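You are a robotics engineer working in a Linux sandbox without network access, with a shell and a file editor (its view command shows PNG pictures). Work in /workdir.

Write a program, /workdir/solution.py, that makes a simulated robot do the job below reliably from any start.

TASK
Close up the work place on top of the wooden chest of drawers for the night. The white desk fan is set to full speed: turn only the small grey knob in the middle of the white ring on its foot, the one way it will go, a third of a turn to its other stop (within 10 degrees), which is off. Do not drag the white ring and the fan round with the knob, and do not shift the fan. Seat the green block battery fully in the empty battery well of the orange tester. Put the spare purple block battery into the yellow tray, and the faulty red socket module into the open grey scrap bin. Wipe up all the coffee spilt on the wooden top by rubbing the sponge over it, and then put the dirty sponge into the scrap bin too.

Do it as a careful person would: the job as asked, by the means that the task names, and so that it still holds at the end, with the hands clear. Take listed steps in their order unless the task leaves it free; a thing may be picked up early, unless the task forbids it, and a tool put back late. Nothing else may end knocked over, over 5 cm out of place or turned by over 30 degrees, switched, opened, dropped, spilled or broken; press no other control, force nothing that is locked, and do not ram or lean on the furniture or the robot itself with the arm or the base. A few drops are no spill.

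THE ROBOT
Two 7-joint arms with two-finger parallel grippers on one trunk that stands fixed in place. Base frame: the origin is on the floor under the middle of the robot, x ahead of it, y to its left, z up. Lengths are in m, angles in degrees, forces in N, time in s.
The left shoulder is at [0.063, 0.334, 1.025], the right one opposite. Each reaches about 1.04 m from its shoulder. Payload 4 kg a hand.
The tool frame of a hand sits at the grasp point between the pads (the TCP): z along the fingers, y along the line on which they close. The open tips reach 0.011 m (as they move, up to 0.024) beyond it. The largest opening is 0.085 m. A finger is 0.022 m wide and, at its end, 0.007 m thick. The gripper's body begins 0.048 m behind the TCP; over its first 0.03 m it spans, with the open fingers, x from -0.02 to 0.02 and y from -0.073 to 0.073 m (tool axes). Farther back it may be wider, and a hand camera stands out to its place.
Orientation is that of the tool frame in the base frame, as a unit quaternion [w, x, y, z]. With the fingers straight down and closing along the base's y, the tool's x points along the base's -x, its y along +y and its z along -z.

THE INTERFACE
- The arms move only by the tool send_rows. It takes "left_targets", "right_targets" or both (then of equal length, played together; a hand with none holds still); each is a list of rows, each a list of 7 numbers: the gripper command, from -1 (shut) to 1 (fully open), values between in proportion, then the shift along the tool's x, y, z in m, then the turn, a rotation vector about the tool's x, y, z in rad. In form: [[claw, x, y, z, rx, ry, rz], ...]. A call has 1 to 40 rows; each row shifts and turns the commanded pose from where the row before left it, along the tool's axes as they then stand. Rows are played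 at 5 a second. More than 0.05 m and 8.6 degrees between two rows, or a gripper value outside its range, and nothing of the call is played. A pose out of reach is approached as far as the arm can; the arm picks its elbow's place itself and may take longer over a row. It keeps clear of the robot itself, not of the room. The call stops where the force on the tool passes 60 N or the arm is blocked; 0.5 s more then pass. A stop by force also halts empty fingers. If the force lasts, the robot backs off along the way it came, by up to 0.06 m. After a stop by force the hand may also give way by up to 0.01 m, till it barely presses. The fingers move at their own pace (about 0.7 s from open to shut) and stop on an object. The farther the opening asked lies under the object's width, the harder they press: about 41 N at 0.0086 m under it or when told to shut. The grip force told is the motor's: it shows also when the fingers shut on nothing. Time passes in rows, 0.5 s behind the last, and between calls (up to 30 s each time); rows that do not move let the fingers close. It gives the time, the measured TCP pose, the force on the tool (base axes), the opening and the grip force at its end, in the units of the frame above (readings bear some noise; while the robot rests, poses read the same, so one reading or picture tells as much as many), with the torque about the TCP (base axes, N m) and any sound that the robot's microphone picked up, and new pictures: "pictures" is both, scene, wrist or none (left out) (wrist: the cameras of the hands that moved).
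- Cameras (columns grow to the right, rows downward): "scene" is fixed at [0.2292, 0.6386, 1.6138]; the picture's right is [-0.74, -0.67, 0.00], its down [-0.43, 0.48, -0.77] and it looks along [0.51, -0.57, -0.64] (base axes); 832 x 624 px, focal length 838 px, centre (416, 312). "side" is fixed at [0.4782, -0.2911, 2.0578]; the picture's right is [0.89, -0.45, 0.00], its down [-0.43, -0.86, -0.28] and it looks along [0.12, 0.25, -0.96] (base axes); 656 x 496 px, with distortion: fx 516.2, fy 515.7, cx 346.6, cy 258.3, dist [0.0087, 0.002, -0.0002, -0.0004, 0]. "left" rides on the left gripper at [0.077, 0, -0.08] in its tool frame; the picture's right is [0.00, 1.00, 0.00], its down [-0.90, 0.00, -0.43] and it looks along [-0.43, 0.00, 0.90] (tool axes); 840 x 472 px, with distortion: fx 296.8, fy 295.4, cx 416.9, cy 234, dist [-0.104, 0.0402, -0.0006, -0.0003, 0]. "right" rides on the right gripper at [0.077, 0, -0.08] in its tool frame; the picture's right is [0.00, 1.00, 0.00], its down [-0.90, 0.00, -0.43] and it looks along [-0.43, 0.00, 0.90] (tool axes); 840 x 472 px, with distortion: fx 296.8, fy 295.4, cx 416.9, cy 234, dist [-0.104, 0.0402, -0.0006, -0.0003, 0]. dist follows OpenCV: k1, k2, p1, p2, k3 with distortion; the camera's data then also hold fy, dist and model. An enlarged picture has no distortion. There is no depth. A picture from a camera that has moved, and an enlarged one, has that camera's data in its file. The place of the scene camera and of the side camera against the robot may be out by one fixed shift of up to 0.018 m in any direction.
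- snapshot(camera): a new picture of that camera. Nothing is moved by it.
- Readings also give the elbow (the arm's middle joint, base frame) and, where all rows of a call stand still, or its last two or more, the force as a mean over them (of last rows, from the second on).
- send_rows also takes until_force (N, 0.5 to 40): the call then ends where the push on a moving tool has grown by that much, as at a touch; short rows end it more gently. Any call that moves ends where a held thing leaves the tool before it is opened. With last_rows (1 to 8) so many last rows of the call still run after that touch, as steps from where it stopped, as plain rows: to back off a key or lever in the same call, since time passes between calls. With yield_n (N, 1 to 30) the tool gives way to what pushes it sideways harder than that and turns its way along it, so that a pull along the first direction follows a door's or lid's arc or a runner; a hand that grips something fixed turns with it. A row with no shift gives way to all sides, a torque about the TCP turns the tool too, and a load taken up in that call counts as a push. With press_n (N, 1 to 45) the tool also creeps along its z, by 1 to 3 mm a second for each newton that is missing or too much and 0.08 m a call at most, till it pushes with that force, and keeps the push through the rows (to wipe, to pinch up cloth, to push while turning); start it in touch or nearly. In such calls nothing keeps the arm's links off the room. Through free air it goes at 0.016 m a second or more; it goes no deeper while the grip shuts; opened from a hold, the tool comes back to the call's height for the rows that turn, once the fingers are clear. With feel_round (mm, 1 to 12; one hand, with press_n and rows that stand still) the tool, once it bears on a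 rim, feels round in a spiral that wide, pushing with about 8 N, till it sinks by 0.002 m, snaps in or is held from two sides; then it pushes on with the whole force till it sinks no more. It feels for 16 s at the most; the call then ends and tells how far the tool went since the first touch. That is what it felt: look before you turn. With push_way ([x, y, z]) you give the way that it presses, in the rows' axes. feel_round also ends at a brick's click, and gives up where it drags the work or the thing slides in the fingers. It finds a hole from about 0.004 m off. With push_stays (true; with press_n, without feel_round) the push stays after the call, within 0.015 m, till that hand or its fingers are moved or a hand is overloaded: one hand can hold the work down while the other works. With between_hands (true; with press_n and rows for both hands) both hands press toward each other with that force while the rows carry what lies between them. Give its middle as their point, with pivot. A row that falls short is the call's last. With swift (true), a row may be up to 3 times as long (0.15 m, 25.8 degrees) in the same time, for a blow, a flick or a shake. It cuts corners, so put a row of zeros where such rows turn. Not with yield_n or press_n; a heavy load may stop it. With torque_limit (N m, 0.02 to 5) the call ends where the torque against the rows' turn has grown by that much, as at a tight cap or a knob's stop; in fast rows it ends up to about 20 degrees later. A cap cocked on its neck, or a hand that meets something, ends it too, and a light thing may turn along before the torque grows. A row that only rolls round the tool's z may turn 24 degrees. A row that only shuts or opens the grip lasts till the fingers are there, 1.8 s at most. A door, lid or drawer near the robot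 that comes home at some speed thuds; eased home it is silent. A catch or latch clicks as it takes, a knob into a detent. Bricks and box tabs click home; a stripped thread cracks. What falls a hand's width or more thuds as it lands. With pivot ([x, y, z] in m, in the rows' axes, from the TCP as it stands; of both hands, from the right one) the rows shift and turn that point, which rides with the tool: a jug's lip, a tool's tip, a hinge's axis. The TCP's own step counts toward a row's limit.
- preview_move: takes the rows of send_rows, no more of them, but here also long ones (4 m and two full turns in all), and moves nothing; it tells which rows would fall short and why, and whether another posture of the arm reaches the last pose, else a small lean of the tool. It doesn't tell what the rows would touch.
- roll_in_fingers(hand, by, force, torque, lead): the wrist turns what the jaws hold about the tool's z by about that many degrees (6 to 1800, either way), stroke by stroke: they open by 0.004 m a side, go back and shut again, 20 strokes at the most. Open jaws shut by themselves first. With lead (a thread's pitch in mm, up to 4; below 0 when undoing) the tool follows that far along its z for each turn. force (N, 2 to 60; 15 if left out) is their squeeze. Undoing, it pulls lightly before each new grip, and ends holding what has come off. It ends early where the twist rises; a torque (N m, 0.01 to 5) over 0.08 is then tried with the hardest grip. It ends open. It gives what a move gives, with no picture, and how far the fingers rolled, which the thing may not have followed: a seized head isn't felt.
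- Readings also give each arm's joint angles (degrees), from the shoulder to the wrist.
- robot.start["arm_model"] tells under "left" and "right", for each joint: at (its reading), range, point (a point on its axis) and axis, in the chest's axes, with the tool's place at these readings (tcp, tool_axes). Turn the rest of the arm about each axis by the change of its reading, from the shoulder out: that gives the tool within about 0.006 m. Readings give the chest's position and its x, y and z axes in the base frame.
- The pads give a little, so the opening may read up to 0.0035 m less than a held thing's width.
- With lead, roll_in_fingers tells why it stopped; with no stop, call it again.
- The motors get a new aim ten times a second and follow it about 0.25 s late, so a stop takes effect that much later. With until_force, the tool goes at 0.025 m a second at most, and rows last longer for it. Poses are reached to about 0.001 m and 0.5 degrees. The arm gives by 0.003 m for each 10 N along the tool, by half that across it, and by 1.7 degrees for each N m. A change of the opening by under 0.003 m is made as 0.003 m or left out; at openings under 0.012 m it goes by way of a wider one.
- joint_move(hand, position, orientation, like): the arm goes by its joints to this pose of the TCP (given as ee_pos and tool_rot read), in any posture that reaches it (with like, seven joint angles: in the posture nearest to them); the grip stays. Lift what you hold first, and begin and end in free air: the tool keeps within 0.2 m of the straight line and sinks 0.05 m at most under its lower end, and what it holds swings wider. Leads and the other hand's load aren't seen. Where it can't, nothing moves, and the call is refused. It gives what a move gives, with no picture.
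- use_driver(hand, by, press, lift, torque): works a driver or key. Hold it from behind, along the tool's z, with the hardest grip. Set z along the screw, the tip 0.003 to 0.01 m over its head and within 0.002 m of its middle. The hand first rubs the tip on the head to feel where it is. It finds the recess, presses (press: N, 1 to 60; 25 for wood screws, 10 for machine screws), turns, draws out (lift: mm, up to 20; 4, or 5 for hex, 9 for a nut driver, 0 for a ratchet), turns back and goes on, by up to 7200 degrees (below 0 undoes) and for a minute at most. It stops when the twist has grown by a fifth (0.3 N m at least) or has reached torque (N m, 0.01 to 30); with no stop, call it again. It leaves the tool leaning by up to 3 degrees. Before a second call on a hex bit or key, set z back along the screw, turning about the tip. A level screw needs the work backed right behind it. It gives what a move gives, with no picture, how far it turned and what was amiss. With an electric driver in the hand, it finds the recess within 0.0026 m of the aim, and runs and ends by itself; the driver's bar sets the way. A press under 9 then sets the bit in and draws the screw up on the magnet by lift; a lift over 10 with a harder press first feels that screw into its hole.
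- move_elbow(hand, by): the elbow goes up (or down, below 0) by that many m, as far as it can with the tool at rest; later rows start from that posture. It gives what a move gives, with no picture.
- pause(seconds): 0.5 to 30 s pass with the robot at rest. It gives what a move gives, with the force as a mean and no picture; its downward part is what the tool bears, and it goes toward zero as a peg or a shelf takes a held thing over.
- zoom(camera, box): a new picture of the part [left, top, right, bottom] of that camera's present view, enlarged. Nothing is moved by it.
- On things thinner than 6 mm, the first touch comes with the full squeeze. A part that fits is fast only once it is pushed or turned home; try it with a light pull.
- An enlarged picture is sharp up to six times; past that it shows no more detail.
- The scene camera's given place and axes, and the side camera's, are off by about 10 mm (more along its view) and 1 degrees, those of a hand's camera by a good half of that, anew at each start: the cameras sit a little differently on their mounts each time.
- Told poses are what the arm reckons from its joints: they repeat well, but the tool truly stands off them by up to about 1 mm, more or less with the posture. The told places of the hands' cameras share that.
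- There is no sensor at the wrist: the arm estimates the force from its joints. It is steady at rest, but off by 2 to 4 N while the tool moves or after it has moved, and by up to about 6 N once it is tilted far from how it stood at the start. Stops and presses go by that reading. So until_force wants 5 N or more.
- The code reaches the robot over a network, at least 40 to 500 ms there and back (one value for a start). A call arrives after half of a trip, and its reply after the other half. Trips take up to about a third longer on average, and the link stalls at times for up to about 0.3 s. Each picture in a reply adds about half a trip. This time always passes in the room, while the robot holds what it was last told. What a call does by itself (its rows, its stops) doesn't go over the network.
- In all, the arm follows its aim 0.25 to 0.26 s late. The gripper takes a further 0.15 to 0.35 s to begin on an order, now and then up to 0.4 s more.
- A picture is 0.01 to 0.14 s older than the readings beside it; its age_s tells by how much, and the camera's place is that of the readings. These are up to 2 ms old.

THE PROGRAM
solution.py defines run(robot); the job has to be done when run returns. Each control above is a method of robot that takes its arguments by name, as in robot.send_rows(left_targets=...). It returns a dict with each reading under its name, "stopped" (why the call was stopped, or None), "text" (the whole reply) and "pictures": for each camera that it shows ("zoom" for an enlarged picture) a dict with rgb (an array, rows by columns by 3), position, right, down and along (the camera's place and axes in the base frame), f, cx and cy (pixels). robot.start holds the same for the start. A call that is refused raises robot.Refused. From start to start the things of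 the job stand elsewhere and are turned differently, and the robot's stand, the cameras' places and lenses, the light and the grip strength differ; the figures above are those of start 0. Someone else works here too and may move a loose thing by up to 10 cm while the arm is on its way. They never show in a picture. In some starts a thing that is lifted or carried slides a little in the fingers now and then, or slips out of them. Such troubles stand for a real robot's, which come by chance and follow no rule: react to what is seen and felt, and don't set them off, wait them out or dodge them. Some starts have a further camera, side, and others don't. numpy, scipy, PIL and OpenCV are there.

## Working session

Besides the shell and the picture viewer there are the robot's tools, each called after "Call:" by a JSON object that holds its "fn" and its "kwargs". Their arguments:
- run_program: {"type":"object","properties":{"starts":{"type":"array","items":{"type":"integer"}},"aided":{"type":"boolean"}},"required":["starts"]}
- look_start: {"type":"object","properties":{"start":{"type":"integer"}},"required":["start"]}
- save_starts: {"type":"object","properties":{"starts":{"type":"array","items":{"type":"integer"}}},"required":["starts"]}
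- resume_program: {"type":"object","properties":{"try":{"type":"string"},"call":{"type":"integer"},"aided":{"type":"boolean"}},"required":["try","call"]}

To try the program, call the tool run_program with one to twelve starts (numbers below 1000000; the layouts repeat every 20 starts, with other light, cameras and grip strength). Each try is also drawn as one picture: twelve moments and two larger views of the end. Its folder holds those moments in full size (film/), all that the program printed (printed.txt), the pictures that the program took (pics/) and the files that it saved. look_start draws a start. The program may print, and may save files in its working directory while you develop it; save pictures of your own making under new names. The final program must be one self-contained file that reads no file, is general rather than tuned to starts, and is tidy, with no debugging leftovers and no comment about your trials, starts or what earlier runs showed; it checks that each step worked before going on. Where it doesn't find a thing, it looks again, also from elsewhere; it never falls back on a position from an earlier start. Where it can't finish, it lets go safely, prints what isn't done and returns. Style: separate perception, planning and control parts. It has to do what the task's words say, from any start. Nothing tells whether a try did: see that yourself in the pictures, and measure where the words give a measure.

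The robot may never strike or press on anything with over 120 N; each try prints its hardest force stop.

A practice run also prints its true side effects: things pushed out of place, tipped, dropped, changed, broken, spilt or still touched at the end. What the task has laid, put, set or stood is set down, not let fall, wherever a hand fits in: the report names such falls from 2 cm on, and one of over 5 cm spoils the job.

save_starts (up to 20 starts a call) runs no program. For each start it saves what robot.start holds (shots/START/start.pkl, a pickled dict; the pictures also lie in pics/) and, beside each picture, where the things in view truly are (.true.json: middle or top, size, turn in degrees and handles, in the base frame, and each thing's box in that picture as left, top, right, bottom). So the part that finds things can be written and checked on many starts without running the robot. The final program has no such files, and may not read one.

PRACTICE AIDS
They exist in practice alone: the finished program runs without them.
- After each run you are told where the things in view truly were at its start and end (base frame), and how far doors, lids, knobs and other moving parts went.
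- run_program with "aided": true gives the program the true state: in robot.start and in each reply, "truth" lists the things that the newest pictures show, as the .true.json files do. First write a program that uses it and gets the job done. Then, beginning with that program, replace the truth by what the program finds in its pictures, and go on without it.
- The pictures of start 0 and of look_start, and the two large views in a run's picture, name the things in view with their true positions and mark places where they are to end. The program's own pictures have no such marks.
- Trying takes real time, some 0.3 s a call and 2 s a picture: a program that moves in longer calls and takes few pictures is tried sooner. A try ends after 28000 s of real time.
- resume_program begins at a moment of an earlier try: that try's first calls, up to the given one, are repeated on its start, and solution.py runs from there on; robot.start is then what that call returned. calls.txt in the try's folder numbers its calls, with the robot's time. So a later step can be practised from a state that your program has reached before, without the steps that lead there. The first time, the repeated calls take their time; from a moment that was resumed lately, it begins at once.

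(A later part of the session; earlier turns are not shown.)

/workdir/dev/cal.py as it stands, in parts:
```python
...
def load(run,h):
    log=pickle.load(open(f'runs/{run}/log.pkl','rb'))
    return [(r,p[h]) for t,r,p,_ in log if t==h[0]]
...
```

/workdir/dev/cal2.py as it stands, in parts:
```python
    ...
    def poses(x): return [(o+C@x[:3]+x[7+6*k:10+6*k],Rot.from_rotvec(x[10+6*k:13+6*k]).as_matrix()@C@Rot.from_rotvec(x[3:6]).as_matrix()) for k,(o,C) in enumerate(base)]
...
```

View /workdir/view/m.png

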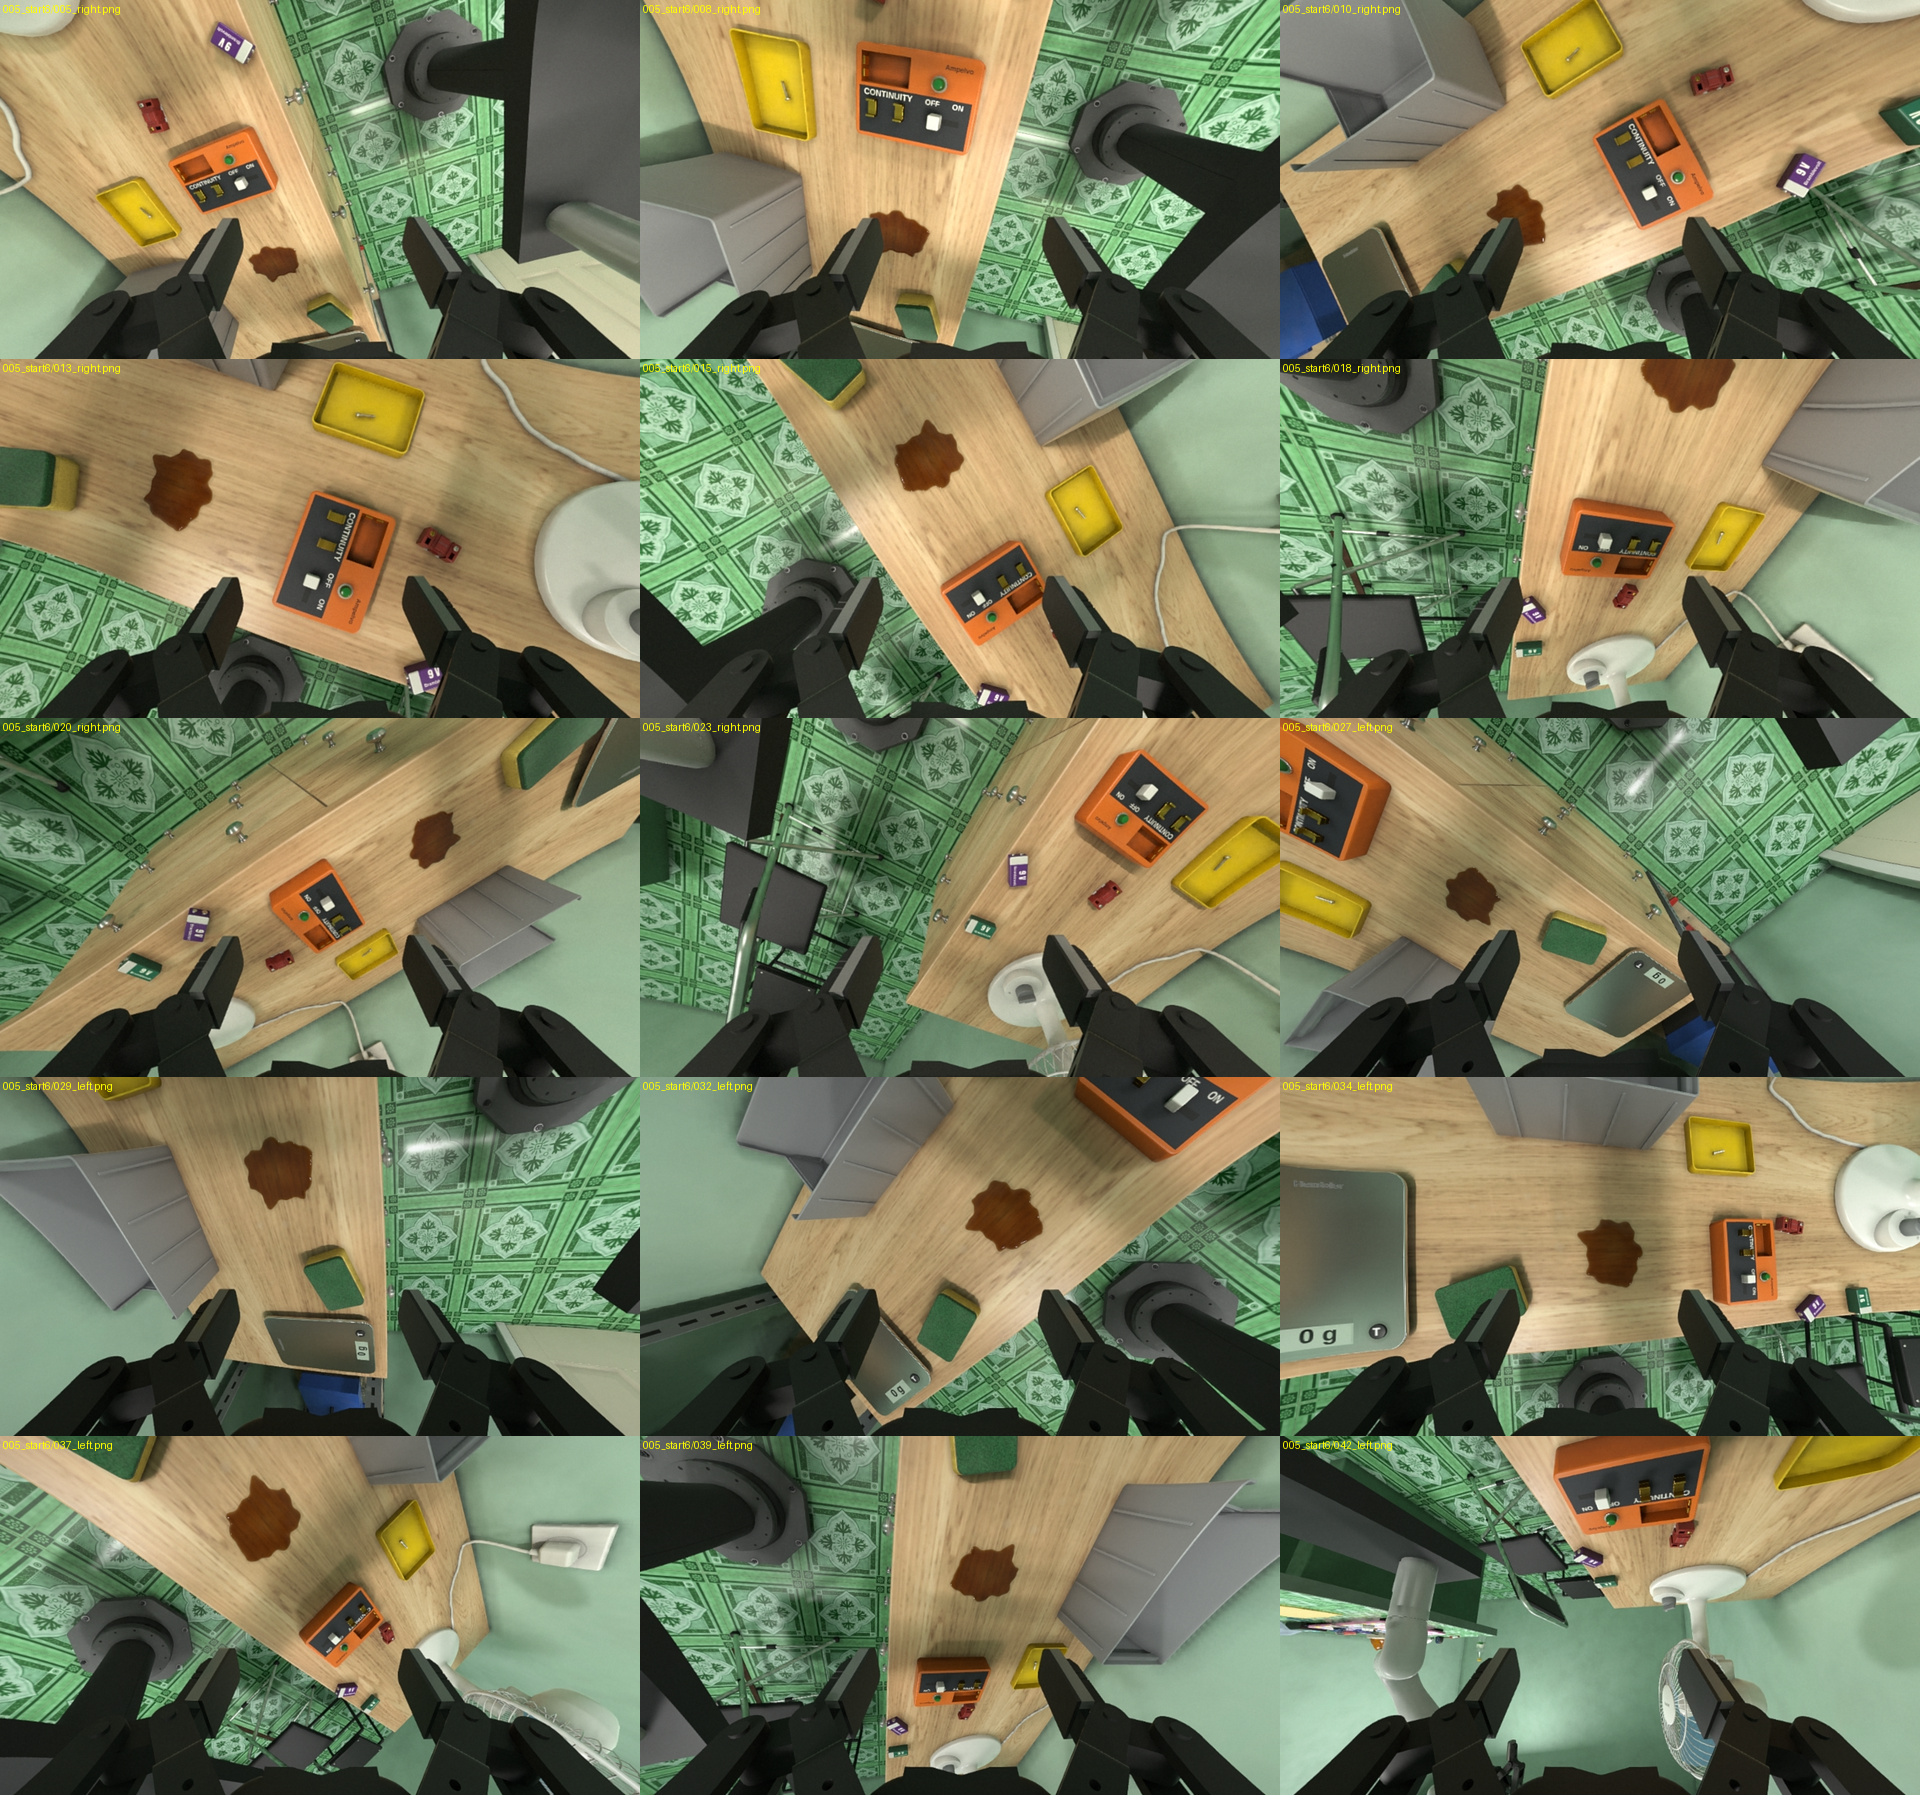

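```bash
mkdir -p /workdir/src && cd /workdir && cat > src/a_geometry.py <<'E'
"""Close up the work place: fan off, batteries and module put away, coffee wiped up.

The file has five parts: geometry, perception, planning, control and the job itself.
Lengths are in metres, angles in degrees and forces in newtons. A pose is a 4 x 4 matrix.
"""
import itertools
from dataclasses import dataclass, field, replace

import cv2
import numpy as np
from scipy.optimize import least_squares
from scipy.spatial.transform import Rotation

# ======================================================================================
# Geometry
# ======================================================================================

X, Y, Z = np.eye(3)
FINGERS_DOWN = np.diag([-1.0, 1.0, -1.0])
FULL_OPENING = 0.0853


class Trouble(Exception):
    """A step could not be carried out."""


def spin(axis, degrees):
    """Rotation matrix about an axis; a stack of them for an array of angles."""
    return Rotation.from_rotvec(np.radians(degrees)[..., None] * axis).as_matrix()


def frame(position=(0.0, 0.0, 0.0), rotation=np.eye(3)):
    position = np.asarray(position, float)
    pose = np.zeros(np.broadcast_shapes(position.shape[:-1], rotation.shape[:-2]) + (4, 4))
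    pose[..., :3, :3], pose[..., :3, 3], pose[..., 3, 3] = rotation, position, 1.0
    return pose


def upright(x, y, z, yaw=0.0):
    return frame((x, y, z), spin(Z, yaw))


def inverse(pose):
    return np.linalg.inv(pose)


def carry(pose, points):
    """Points given in a frame, as seen from outside it."""
    return np.asarray(points) @ np.swapaxes(pose[..., :3, :3], -1, -2) + pose[..., None, :3, 3]


def shifted(pose, offset):
    return frame(pose[..., :3, 3] + offset, pose[..., :3, :3])


def backed(pose, distance):
    """A tool pose drawn back along its fingers."""
    return shifted(pose, -np.asarray(distance)[..., None] * pose[..., :3, 2])


def heading(vector):
    return np.degrees(np.arctan2(vector[..., 1], vector[..., 0]))


def direction(degrees):
    return spin(Z, degrees)[..., 0]


def wrap(degrees, period=360.0):
    return (degrees + period / 2) % period - period / 2


def length(vector):
    return np.linalg.norm(vector, axis=-1)


def angle_between(pose, other):
    return np.degrees(Rotation.from_matrix(pose[:3, :3].T @ other[:3, :3]).magnitude())


def tool_pose(position, yaw, lean=0.0, toward=0.0):
    """Fingers down and turned by yaw, then leant so that they point toward a heading."""
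    return frame(position, spin(direction(toward - 90.0), lean) @ spin(Z, yaw) @ FINGERS_DOWN)


def yaw_and_tilt(pose):
    """Splits a tool pose into its yaw and the rotation vector of its lean."""
    fingers = pose[..., :3, 2]
    axis = np.cross(-Z, fingers)
    sine = np.maximum(length(axis), 1e-9)
    tilt = axis * (np.arctan2(sine, -fingers[..., 2]) / sine)[..., None]
    level = Rotation.from_rotvec(-tilt).as_matrix() @ pose[..., :3, :3] @ FINGERS_DOWN
    return heading(level[..., 0]), tilt


def box_corners(low, high):
    return np.array(list(itertools.product(*zip(low, high))))


def circle(radius, height, count=24):
    return radius * direction(np.arange(count) * 360.0 / count) + height * Z


SHOULDER = {'left': np.array([0.06, 0.33, 1.0247]), 'right': np.array([0.06, -0.33, 1.0247])}
UPPER_ARM, FOREARM, WRIST_TO_TCP = 0.4208, 0.3143, 0.3095
REACH = 0.726


def fingertip(opening):
    """How far the fingertips reach beyond the TCP at an opening."""
    return np.sqrt(0.05715 ** 2 - (opening / 2 - 0.006) ** 2) - 0.03285


def wrist_offset(side, pose):
    return pose[..., :3, 3] - WRIST_TO_TCP * pose[..., :3, 2] - SHOULDER[side]


def elbow_offset(side, pose):
    """The elbow at its highest, from the shoulder."""
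    wrist = wrist_offset(side, pose)
    span = length(wrist)[..., None]
    along = wrist / span
    up = Z - along[..., 2:] * along
    cosine = np.clip((UPPER_ARM ** 2 + span ** 2 - FOREARM ** 2) / (2 * UPPER_ARM * span), -1, 1)
    return UPPER_ARM * (cosine * along + np.sqrt(1 - cosine ** 2) * up / length(up)[..., None])


def winding(side, pose):
    """The tool's yaw counted from the arm's plane; the wrist's stop lies at 0 and 360."""
    return (yaw_and_tilt(pose)[0] - heading(wrist_offset(side, pose))) % 360.0


def interpolate(side, start, end, step=0.04, turn=7.5):
    """Poses from start (left out) to end that turn the wrist the way it can go."""
    (_, tilt0), (_, tilt1) = yaw_and_tilt(start), yaw_and_tilt(end)
    yaw0, yaw1 = (heading(wrist_offset(side, p)) + winding(side, p) for p in (start, end))
    shift = end[:3, 3] - start[:3, 3]
    swing = np.hypot(yaw1 - yaw0, np.degrees(length(tilt1 - tilt0))) * 1.1
    count = int(max(1, np.ceil(length(shift) / step), np.ceil(swing / turn)))
    share = np.arange(1, count + 1)[:, None] / count
    tilt = Rotation.from_rotvec(tilt0 + share * (tilt1 - tilt0)).as_matrix()
    return frame(start[:3, 3] + share * shift,
                 tilt @ spin(Z, yaw0 + share[:, 0] * (yaw1 - yaw0)) @ FINGERS_DOWN)
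E
cat > dev/survey0.py <<'E'
import pickle,time
LOG=open('log.txt','w')
def say(*a): print(*a,file=LOG,flush=True)
class A0:
    def __init__(s,robot,side):
        s.robot,s.side=robot,side; s.rd=dict(robot.start); s.aim=s.meas(); s.claw=1.
    def meas(s):
        q=s.rd[s.side+'_tool_rot']; return frame(s.rd[s.side+'_ee_pos'],Rotation.from_quat(q[1:]+q[:1]).as_matrix())
    def play(s,poses,**k):
        rows=[]
        for p in poses:
            d=inverse(s.aim)@p; rows.append([s.claw,*map(float,d[:3,3]),*map(float,Rotation.from_matrix(d[:3,:3]).as_rotvec())]); s.aim=p
        for i in range(0,len(rows),40):
            rep=s.robot.send_rows(**{s.side+'_targets':rows[i:i+40]},**k); s.rd.update(rep)
            if rep['stopped']: s.aim=s.meas(); break
        m=s.meas(); h=s.side
        say(h[0],rep['clock'],m[:3,3],np.round(rep[h+'_joint angles']).astype(int),np.round((m-poses[-1])[:3,3]*1000,1),round(angle_between(m,poses[-1]),2),'el',round(length(elbow_offset(h,m)+SHOULDER[h]-rep[h+'_elbow']),3),rep[h+'_wrist_force'],rep[h+'_wrist_torque'],rep[h+'_gripper_width'],rep['stopped'] or '','click' if 'click' in rep['text'] else '')
        return rep
    def go(s,p,step=0.04,turn=7.5,**k): return s.play(interpolate(s.side,s.aim,p,step,turn),**k)
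    def grip(s,w):
        s.claw=float(np.clip(w/0.04265-1,-1,1)); return s.play([s.aim])
def run(robot):
    t0=time.time()
    L,R=A0(robot,'left'),A0(robot,'right'); log=[]
    def look(a,tag):
        rep=robot.snapshot(camera=a.side); log.append(dict(tag=tag,side=a.side,pos=a.rd[a.side+'_ee_pos'],rot=a.rd[a.side+'_tool_rot'],w=a.rd[a.side+'_gripper_width'],pic=rep['pictures'][a.side],truth=rep.get('truth')))
    def zoom(a,tag,box):
        rep=robot.zoom(camera=a.side,box=box); log.append(dict(tag=tag,side=a.side,pos=a.rd[a.side+'_ee_pos'],rot=a.rd[a.side+'_tool_rot'],w=a.rd[a.side+'_gripper_width'],pic=rep['pictures']['zoom'],truth=rep.get('truth')))
    R.go(tool_pose((0.42,-0.42,1.18),180,20))
    for p,y,l,t in (((0.62,0.12,1.06),80,10,0),((0.50,0.30,1.14),180,38,0),((0.76,0.16,1.14),180,42,0),((0.66,0.22,1.06),265,22,0)):
        L.go(tool_pose(p,y,l,t)); look(L,'s')
    L.go(tool_pose((0.42,0.42,1.18),180,20))
    for p,y,l,t in (((0.48,-0.36,1.12),180,35,0),((0.52,-0.10,1.14),180,38,0),((0.62,-0.02,1.04),100,10,0),((0.66,-0.10,1.04),265,20,0)):
        R.go(tool_pose(p,y,l,t)); look(R,'s')
    K=np.array([t for e in log for t in e['truth'] if 'dial' in t['name']][0]['centre']); K[2]=0.893
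    def kp(az,back=0): return backed(tool_pose(K,az+180,68,az),0.012+back)
    R.go(tool_pose((0.54,-0.30,1.04),180,40,0))
    R.go(kp(-15,0.10)); look(R,'knob'); zoom(R,'knobz',[300,150,540,330])
    R.grip(0.055)
    for k in (0,1):
        R.go(kp(-45,0.05)); R.go(kp(-45),0.01)
        if k==0: look(R,'kgrip')
        R.grip(0.030)
        R.play([kp(a) for a in np.linspace(-45,15-3*k,21)[1:]])
        R.grip(0.055); R.go(backed(R.aim,0.05),0.02)
    R.go(kp(-15,0.06)); R.grip(0.0853); look(R,'knob2'); zoom(R,'knob2z',[300,170,540,350])
    R.go(tool_pose((0.54,-0.30,1.04),180,40,0))
    R.go(tool_pose((0.52,-0.10,1.14),180,38,0))
    say(time.time()-t0)
    pickle.dump(dict(log=log,start=robot.start),open('log.pkl','wb'))
E
cat src/a_geometry.py dev/survey0.py > solution.py; python3 -c "
import solution as s, numpy as np
p=s.tool_pose((0.5,0,1),30,20,45); print(s.yaw_and_tilt(p), p[:3,2]); print(s.interpolate('right',p,s.tool_pose((0.6,0,1),180)).shape, s.fingertip(0.0853), s.fingertip(0.026))"
```

```text
(np.float64(29.999999999999996), array([ 0.24682683, -0.24682683,  0.        ])) [ 0.24184476  0.24184476 -0.93969262]
(31, 4, 4) 0.011000883685508549 0.023869683532262417
```

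Call:
{"fn": "run_program", "kwargs": {"starts": [101,102], "aided": true}}

```text
start 101: the program ran to its end; ended at 79 s after 42 calls; force stops 0; side effects: sponge was laid on the spill, not wiped over it; picture: runs/009_start101/film.png
truly, at the start (base frame, m): desk fan speed dial middle [0.697, -0.463, 0.887], turned to 120.0 degrees (shut 0.0, open 120.0); block battery middle [0.622, -0.218, 0.848], turned -5.0 degrees; battery well top [0.681, -0.165, 0.86], turned 180.0 degrees; block battery middle [0.68, -0.055, 0.848], turned 89.0 degrees; parts tray middle [0.84, -0.12, 0.848], turned -90.0 degrees; socket module middle [0.597, -0.026, 0.849], turned 168.0 degrees; scrap bin middle [0.865, 0.096, 0.902], turned 105.0 degrees; sponge middle [0.599, 0.192, 0.856]; kitchen scale tare button middle [0.584, 0.365, 0.859], slid to -0.0 (shut 0.0, open 0.002)
truly, at the end (base frame, m): desk fan speed dial middle [0.697, -0.463, 0.887], turned to 0.0 degrees (shut 0.0, open 120.0); block battery middle [0.622, -0.218, 0.848], turned -5.0 degrees; battery well top [0.681, -0.165, 0.86], turned 180.0 degrees; block battery middle [0.68, -0.055, 0.848], turned 89.0 degrees; parts tray middle [0.84, -0.12, 0.848], turned -90.0 degrees; socket module middle [0.597, -0.026, 0.849], turned 168.0 degrees; scrap bin middle [0.865, 0.096, 0.902], turned 105.0 degrees; sponge middle [0.599, 0.192, 0.856]; tester switch middle [0.624, -0.124, 0.881], slid to 0.0 (shut 0.0, open 0.016); continuity tester middle [0.65, -0.14, 0.861], turned 180.0 degrees; kitchen scale tare button middle [0.584, 0.365, 0.859], slid to -0.0 (shut 0.0, open 0.002); kitchen scale middle [0.67, 0.42, 0.849], turned -90.0 degrees; desk fan vanes middle [0.724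, -0.471, 1.105], turned to 329427.1 degrees (shut 0.0, open 180.0); box screw middle [0.834, -0.119, 0.844], turned -161.0 degrees
truly, parts that move: desk fan speed dial turns from 0 (shut) to 120 (open) degrees: 120 at the start, -0 to 120 on the way, 0 at the end; kitchen scale tare button slides from 0 (shut) to 2 (open) mm: -0 at the start, -0 to -0 on the way, -0 at the end; desk fan vanes turns from 0 (shut) to 180 (open) degrees: 98962.6 at the start, 98962.6 to 329427 on the way, 329427 at the end; tester switch slides from 0 (shut) to 16 (open) mm: 0 at the start, 0 to 0 on the way, 0 at the end; top left drawer unit drawer slides from 0 (shut) to 353 (open) mm: 0 at the start, 0 to 0 on the way, 0 at the end; silver terminal screw turns from 0 (shut) to 720 (open) degrees: 0 at the start, 0 to 0 on the way, 0 at the end; brass terminal screw turns from 0 (shut) to 720 (open) degrees: 0 at the start, 0 to 0 on the way, 0 at the end; top right drawer unit drawer slides from 0 (shut) to 353 (open) mm: 0 at the start, 0 to 0 on the way, 0 at the end

start 102: the program ran to its end; ended at 82 s after 42 calls; force stops 0; side effects: sponge was laid on the spill, not wiped over it; picture: runs/009_start102/film.png
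truly, at the start (base frame, m): desk fan speed dial middle [0.747, -0.413, 0.887], turned to 120.0 degrees (shut 0.0, open 120.0); block battery middle [0.617, -0.373, 0.848], turned -159.0 degrees; battery well top [0.731, -0.115, 0.86], turned 180.0 degrees; block battery middle [0.778, -0.237, 0.848], turned -23.0 degrees; parts tray middle [0.89, -0.07, 0.848], turned -90.0 degrees; socket module middle [0.612, 0.055, 0.849], turned -114.0 degrees; scrap bin middle [0.916, 0.137, 0.902], turned 4.0 degrees; sponge middle [0.629, 0.271, 0.856]
truly, at the end (base frame, m): desk fan speed dial middle [0.747, -0.413, 0.887], turned to 0.1 degrees (shut 0.0, open 120.0); block battery middle [0.617, -0.373, 0.848], turned -159.0 degrees; battery well top [0.731, -0.115, 0.86], turned 180.0 degrees; block battery middle [0.778, -0.237, 0.848], turned -23.0 degrees; parts tray middle [0.89, -0.07, 0.848], turned -90.0 degrees; socket module middle [0.612, 0.055, 0.849], turned -114.0 degrees; scrap bin middle [0.916, 0.137, 0.902], turned 4.0 degrees; sponge middle [0.629, 0.271, 0.856]; tester switch middle [0.674, -0.074, 0.881], slid to 0.0 (shut 0.0, open 0.016); continuity tester middle [0.7, -0.09, 0.861], turned 180.0 degrees; kitchen scale tare button middle [0.634, 0.415, 0.859], slid to -0.0 (shut 0.0, open 0.002); desk fan vanes middle [0.774, -0.421, 1.105], turned to 348143.8 degrees (shut 0.0, open 180.0); kitchen scale middle [0.72, 0.47, 0.849], turned -90.0 degrees
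truly, parts that move: desk fan speed dial turns from 0 (shut) to 120 (open) degrees: 120 at the start, 0 to 120 on the way, 0.1 at the end; desk fan vanes turns from 0 (shut) to 180 (open) degrees: 100816 at the start, 100816 to 348144 on the way, 348144 at the end; tester switch slides from 0 (shut) to 16 (open) mm: 0 at the start, 0 to 0 on the way, 0 at the end; kitchen scale tare button slides from 0 (shut) to 2 (open) mm: -0 at the start, -0 to -0 on the way, -0 at the end; top left drawer unit drawer slides from 0 (shut) to 353 (open) mm: 0 at the start, 0 to 0 on the way, 0 at the end; silver terminal screw turns from 0 (shut) to 720 (open) degrees: 0 at the start, 0 to 0 on the way, 0 at the end; brass terminal screw turns from 0 (shut) to 720 (open) degrees: 0 at the start, 0 to 0 on the way, 0 at the end; top right drawer unit drawer slides from 0 (shut) to 353 (open) mm: 0 at the start, 0 to 0 on the way, 0 at the end
```

```bash
cd /workdir; cat runs/009_start102/log.txt | cut -c1-200; cat > dev/show.py <<'E'
import pickle,sys,numpy as np,cv2
from PIL import Image
def sheet(ims,out,cols,w):
    ims=[cv2.resize(i,(w,int(i.shape[0]*w/i.shape[1])),interpolation=cv2.INTER_AREA if w<i.shape[1] else cv2.INTER_CUBIC) for i in ims]
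    h=max(i.shape[0] for i in ims); rows=-(-len(ims)//cols)
    m=np.zeros((rows*h,cols*w,3),np.uint8)
    for k,i in enumerate(ims): m[k//cols*h:k//cols*h+i.shape[0],k%cols*w:k%cols*w+w]=i
    Image.fromarray(m).save(out)
if __name__=='__main__':
    log=pickle.load(open(f'runs/{sys.argv[1]}/log.pkl','rb'))['log']
    sheet([e['pic']['rgb'] for e in log],'view/m.png',3,640)
E
python3 dev/show.py 009_start102
```

```text
r 6.1 [ 0.4204 -0.4198  1.1796] [-9 -6  9 91 -5 76 19] [ 0.4  0.2 -0.4] 0.14 el 0.014 [-1.0, -0.3, 0.5] [-0.05, -0.18, 0.16] 0.0853  
l 9.9 [0.6198 0.1204 1.0617] [28 34 11 58 -2 79 81] [-0.2  0.4  1.7] 0.2 el 0.015 [-0.7, 0.5, 1.8] [0.0, -0.12, 0.11] 0.0853  
l 13.8 [0.4997 0.3    1.1408] [ 33 -10  22 109  14  43 -17] [-0.3  0.   0.8] 0.18 el 0.036 [1.6, -1.5, 2.1] [0.09, 0.31, 0.32] 0.0853  
l 16.2 [0.7605 0.1597 1.1411] [ 31  30  23  64  -1  47 -15] [ 0.5 -0.3  1.1] 0.48 el 0.039 [1.1, 1.1, 2.6] [-0.38, 0.34, 0.04] 0.0853  
l 20.3 [0.6603 0.2202 1.0605] [ 35  29  38  74 -18  60 -83] [0.3 0.2 0.5] 0.37 el 0.073 [0.7, 2.1, 2.3] [-0.11, 0.16, 0.15] 0.0853  
l 24.0 [0.4199 0.4198 1.1805] [27 -9 38 92  2 76 12] [-0.1 -0.2  0.5] 0.17 el 0.052 [0.9, -0.8, 0.8] [0.16, 0.12, 0.04] 0.0853  
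r 25.4 [ 0.4802 -0.3596  1.1196] [ -5  -9   2 111  -5  43  10] [ 0.2  0.4 -0.4] 0.18 el 0.007 [-1.4, -0.3, 0.1] [-0.04, -0.1, 0.21] 0.0853  
r 28.3 [ 0.5201 -0.1015  1.1394] [ 12   8 -32  94  36  54 -58] [ 0.1 -1.5 -0.6] 0.24 el 0.031 [-1.4, 0.5, -0.7] [-0.13, -0.23, 0.17] 0.0853  
r 32.4 [ 0.6199 -0.0205  1.0398] [  24   43  -19   47   19   84 -118] [-0.1 -0.5 -0.2] 0.31 el 0.042 [-0.3, -0.6, 0.5] [-0.09, -0.19, 0.25] 0.0853  
r 38.1 [ 0.6608 -0.0994  1.0398] [  2  42 -50  63  45  74  38] [ 0.8  0.6 -0.2] 0.26 el 0.12 [-0.5, 0.7, -0.6] [-0.12, 0.05, 0.16] 0.0853  
r 42.2 [ 0.5401 -0.2995  1.0393] [-29   4 -37 119  22  19 -26] [ 0.1  0.5 -0.7] 0.12 el 0.021 [0.2, 1.0, 0.2] [-0.14, 0.04, 0.06] 0.0853  
r 47.0 [ 0.6472 -0.3863  0.9348] [ -16   41  -26  132  154   65 -159] [ 0.5 -0.2 -0.2] 0.19 el 0.096 [-1.8, 1.8, 0.0] [-0.15, -0.08, 0.15] 0.0853  
r 48.7 [ 0.6474 -0.387   0.9347] [ -16   41  -26  132  154   65 -159] [ 0.7 -0.9 -0.3] 0.19 el 0.096 [-1.2, 1.0, -1.3] [-0.21, -0.26, 0.15] 0.0552  
r 50.7 [ 0.7072 -0.3728  0.9163] [   5   51  -24  101  108   74 -144] [ 0.8 -0.4  0.1] 0.28 el 0.092 [-0.8, -0.3, -0.4] [-0.23, -0.03, 0.33] 0.0552  
r 52.5 [ 0.7395 -0.4057  0.8971] [   2   55  -21   96  112   70 -143] [ 0.4 -0.6 -0.4] 0.16 el 0.086 [-0.6, 2.5, 1.3] [-0.16, 0.23, -0.13] 0.0552  
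r 54.0 [ 0.7384 -0.4075  0.8972] [   1   55  -21   97  112   70 -143] [-0.7 -2.4 -0.3] 0.11 el 0.085 [-2.5, -0.4, 0.9] [-0.15, 0.23, -0.06] 0.0309  
r 58.6 [ 0.7365 -0.4167  0.8977] [ -60   74  -67  108  175   26 -106] [ 0.2 -0.8  0.2] 0.05 el 0.299 [0.8, 1.0, -3.1] [-0.21, -0.35, -0.14] 0.0309  click
r 59.8 [ 0.7365 -0.4166  0.8977] [ -60   74  -67  109  175   26 -106] [ 0.2 -0.7  0.2] 0.14 el 0.299 [-2.7, 1.0, -1.3] [-0.14, -0.47, -0.12] 0.0548  
r 61.0 [ 0.6912 -0.4288  0.916 ] [-68  75 -74 116 166  27 -94] [-0.3 -0.9 -0.2] 0.15 el 0.336 [-0.8, -0.4, -2.1] [0.07, -0.49, 0.26] 0.0548  
r 64.5 [ 0.706 -0.373  0.916] [ -14   68  -61  100  126  102 -130] [-0.4 -0.6 -0.2] 0.16 el 0.253 [-0.3, -0.9, -0.1] [-0.43, 0.19, 0.18] 0.0548  
r 66.2 [ 0.739  -0.4062  0.8971] [ -17   70  -58   96  129   96 -128] [-0.1 -1.1 -0.4] 0.23 el 0.24 [-0.9, 1.1, 0.7] [0.01, 0.2, 0.18] 0.0548  
r 67.5 [ 0.7383 -0.4065  0.8979] [ -17   70  -58   96  129   96 -128] [-0.8 -1.4  0.4] 0.31 el 0.24 [-2.5, -0.3, 0.2] [-0.17, 0.18, -0.2] 0.0309  
r 72.0 [ 0.7361 -0.4162  0.8977] [ -59   72  -65  110  175   31 -109] [-0.  -0.9  0.2] 0.09 el 0.295 [0.9, 1.2, -0.4] [-0.21, -0.16, 0.17] 0.0309  click
r 73.3 [ 0.7356 -0.4165  0.897 ] [ -59   72  -65  110  175   31 -109] [-0.5 -1.2 -0.5] 0.15 el 0.295 [-1.7, 1.2, -0.5] [-0.09, -0.19, 0.09] 0.0548  
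r 74.5 [ 0.6902 -0.4261  0.9166] [-66  74 -73 118 167  33 -97] [-0.6 -1.1  0.4] 0.15 el 0.335 [-0.7, 0.6, -2.3] [-0.1, -0.44, 0.07] 0.0548  
r 76.6 [ 0.6814 -0.3965  0.9193] [ -42   72  -73  125  153   84 -113] [-1.1 -0.8 -0.7] 0.23 el 0.338 [-0.4, 0.3, -0.9] [-0.14, -0.17, 0.35] 0.0548  
r 77.8 [ 0.6813 -0.3968  0.9194] [ -42   73  -73  125  154   85 -114] [-1.2 -1.1 -0.6] 0.4 el 0.338 [-0.6, 0.7, -1.3] [-0.05, -0.27, 0.33] 0.0853  
r 80.0 [ 0.539  -0.3012  1.0403] [ -54   49 -109  119   86   72  -77] [-1.  -1.2  0.3] 0.35 el 0.34 [-0.5, -0.4, -1.1] [0.06, -0.14, 0.21] 0.0853  
r 81.8 [ 0.5188 -0.101   1.1401] [-17  34 -96  93  71  84 -81] [-1.2 -1.   0.1] 0.48 el 0.221 [-0.2, -0.8, -1.0] [-0.1, -0.26, 0.02] 0.0853  
191.0339331626892
```

View /workdir/view/m.png

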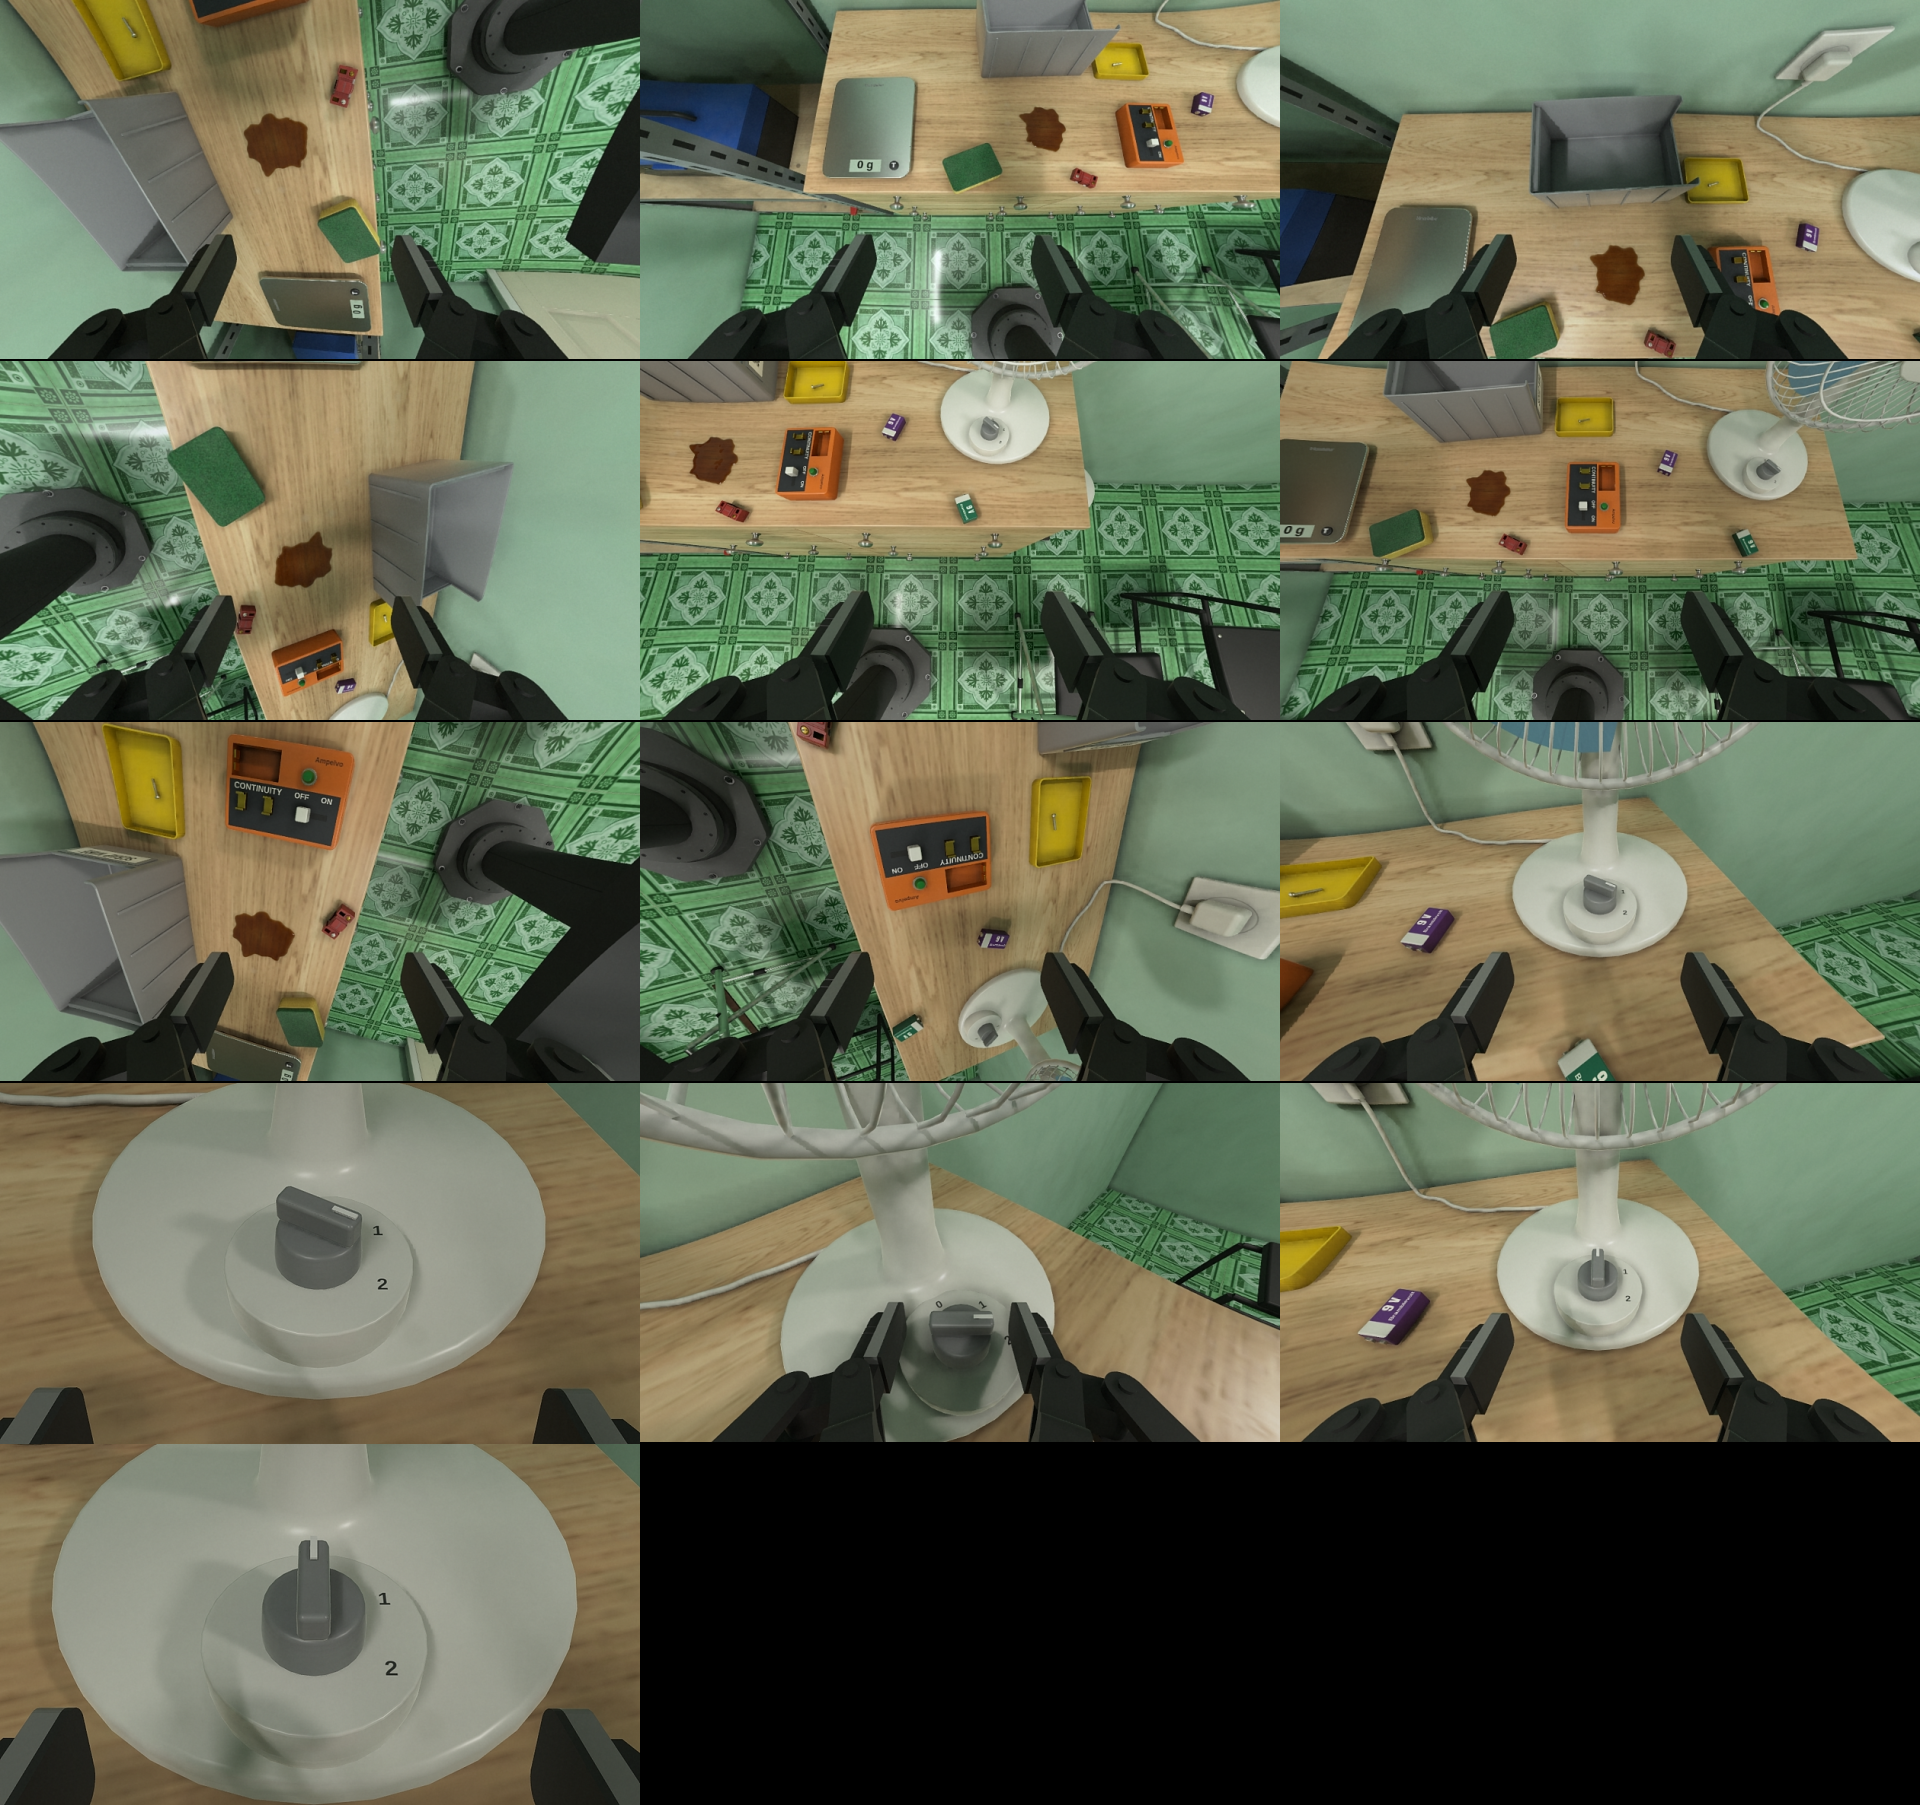

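```bash
cd /workdir; for d in runs/009_start101 runs/009_start102; do ls -l --time-style=full-iso $d | awk '{print $7,$9}' | tr '\n' ' '; echo; tail -1 $d/log.txt; ls -l --time-style=full-iso $d/pics/*.png | awk '{print substr($7,1,8)}' | tr '\n' ' '; echo; done; cat runs/009_start101/log.txt | sed -n 11,24p | cut -c1-150
```

```text
  00:00:00.000000000 calls.txt 10:32:33.051225555 film 00:00:00.000000000 film.png 10:32:17.671224907 log.pkl 10:32:17.662822868 log.txt 10:32:09.381159644 pics 10:29:12.033460265 printed.txt 10:29:11.357488952 solution.py 
185.09267139434814
00:00:00 00:00:00 00:00:00 00:00:00 00:00:00 00:00:00 00:00:00 00:00:00 00:00:00 00:00:00 00:00:00 00:00:00 00:00:00 00:00:00 00:00:00 00:00:00 00:00:00 
  00:00:00.000000000 calls.txt 10:32:37.639225749 film 00:00:00.000000000 film.png 10:32:24.011225174 log.pkl 10:32:24.002213162 log.txt 10:32:17.814665706 pics 10:29:12.581313807 printed.txt 10:29:12.078900698 solution.py 
191.0339331626892
00:00:00 00:00:00 00:00:00 00:00:00 00:00:00 00:00:00 00:00:00 00:00:00 00:00:00 00:00:00 00:00:00 00:00:00 00:00:00 00:00:00 00:00:00 00:00:00 00:00:00 
r 39.4 [ 0.5404 -0.3013  1.0397] [-53   8 -64 119  36  21 -38] [ 0.4 -1.3 -0.3] 0.43 el 0.049 [1.8, 1.1, 0.9] [-0.15, 0.29, -0.17] 0.0853  
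r 43.1 [ 0.5979 -0.4364  0.9351] [ -39   46  -44  140  160   72 -149] [ 1.2 -0.3  0.1] 0.4 el 0.166 [3.0, 0.0, 0.9] [-0.1, 0.23, -0.06] 0.0853  
r 44.7 [ 0.5978 -0.4364  0.9351] [ -38   46  -43  140  160   73 -149] [ 1.1 -0.3  0.1] 0.28 el 0.166 [1.4, -0.2, -0.6] [-0.04, 0.0, -0.01] 0.0551  
r 46.7 [ 0.6575 -0.4219  0.9164] [ -12   54  -42  113  118   87 -146] [1.1 0.5 0.2] 0.22 el 0.171 [1.6, -1.1, 0.4] [0.03, -0.05, 0.07] 0.0551  
r 48.5 [ 0.6902 -0.4546  0.8978] [ -15   57  -39  108  123   82 -143] [1.1 0.5 0.3] 0.31 el 0.164 [2.9, 1.1, 0.4] [-0.14, 0.14, -0.41] 0.0551  
r 49.9 [ 0.6897 -0.4559  0.898 ] [ -15   57  -39  108  123   82 -143] [ 0.6 -0.8  0.5] 0.15 el 0.164 [1.4, -1.1, -0.2] [-0.22, 0.23, -0.4] 0.0307  
r 54.5 [ 0.6868 -0.4656  0.8986] [ -71   75  -69  113  176   21 -102] [0.5 0.3 1.1] 0.34 el 0.319 [2.2, -0.6, 0.4] [-0.23, -0.17, -0.02] 0.0307  click
r 55.6 [ 0.6867 -0.4655  0.8974] [ -71   75  -69  113  176   21 -102] [ 0.4  0.4 -0.1] 0.34 el 0.32 [2.4, 0.4, -0.7] [-0.16, -0.02, 0.07] 0.0557  
r 56.8 [ 0.6419 -0.4774  0.9165] [-79  76 -75 119 164  20 -87] [0.4 0.5 0.3] 0.34 el 0.349 [2.6, 0.5, -1.1] [0.05, -0.18, 0.01] 0.0557  
r 60.2 [ 0.6565 -0.4223  0.9171] [ -22   66  -61  113  126  103 -136] [0.1 0.1 0.9] 0.19 el 0.267 [2.4, -0.8, -0.7] [-0.08, 0.01, -0.15] 0.0557  
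r 62.0 [ 0.689  -0.4548  0.8978] [ -23   65  -55  108  129   95 -135] [-0.1  0.3  0.3] 0.29 el 0.241 [2.3, 1.5, 0.4] [-0.03, 0.2, -0.36] 0.0557  
r 63.2 [ 0.689  -0.455   0.8978] [ -23   65  -55  108  129   95 -135] [-0.1  0.1  0.3] 0.29 el 0.24 [2.3, 1.2, -0.8] [-0.18, 0.15, -0.43] 0.0307  
r 67.8 [ 0.6863 -0.4652  0.8976] [ -70   75  -69  115  174   27 -102] [0.2 0.1 0.1] 0.23 el 0.321 [4.3, 2.4, -0.5] [-0.16, 0.05, -0.13] 0.0307  
r 69.0 [ 0.6862 -0.4651  0.8976] [ -70   75  -69  115  174   27 -102] [0.1 0.2 0.1] 0.23 el 0.321 [2.6, 1.5, 0.3] [-0.14, 0.1, -0.1] 0.0548  click
```

```bash
cd /workdir; python3 - <<'E'
s=open('dev/survey0.py').read()
s=s.replace("""    R.go(tool_pose((0.54,-0.30,1.04),180,40,0))
    R.go(kp(-15,0.10));""","""    az=float(heading(K-SHOULDER['right'])); gate=tool_pose(K-0.16*direction(az)+0.12*Z,az+180,25,az)
    R.go(tool_pose((0.54,-0.25,1.04),200,20,0)); R.go(gate); R.rd.update(robot.move_elbow(hand='right',by=0.3)); R.play([R.aim])
    R.go(kp(az,0.08));""")
s=s.replace("""    R.go(kp(-15,0.06)); R.grip(0.0853); look(R,'knob2'); zoom(R,'knob2z',[300,170,540,350])
    R.go(tool_pose((0.54,-0.30,1.04),180,40,0))""","""    R.go(kp(az,0.08)); R.rd.update(robot.move_elbow(hand='right',by=0.3)); R.grip(0.0853); look(R,'knob2'); zoom(R,'knob2z',[300,170,540,350])
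    R.go(gate)""")
s=s.replace("((0.50,0.30,1.14),180,38,0)","((0.52,0.30,1.14),180,42,0)").replace("((0.48,-0.36,1.12),180,35,0),((0.52,-0.10,1.14),180,38,0)","((0.50,-0.36,1.10),180,40,0),((0.54,-0.08,1.14),180,42,0)")
s=s.replace("if k==0: look(R,'kgrip')","if k==0: look(R,'kgrip'); zoom(R,'kgripz',[330,250,510,400])")
open('dev/survey0.py','w').write(s)
E
cat src/a_geometry.py dev/survey0.py > solution.py
```

```text
(no output)
```

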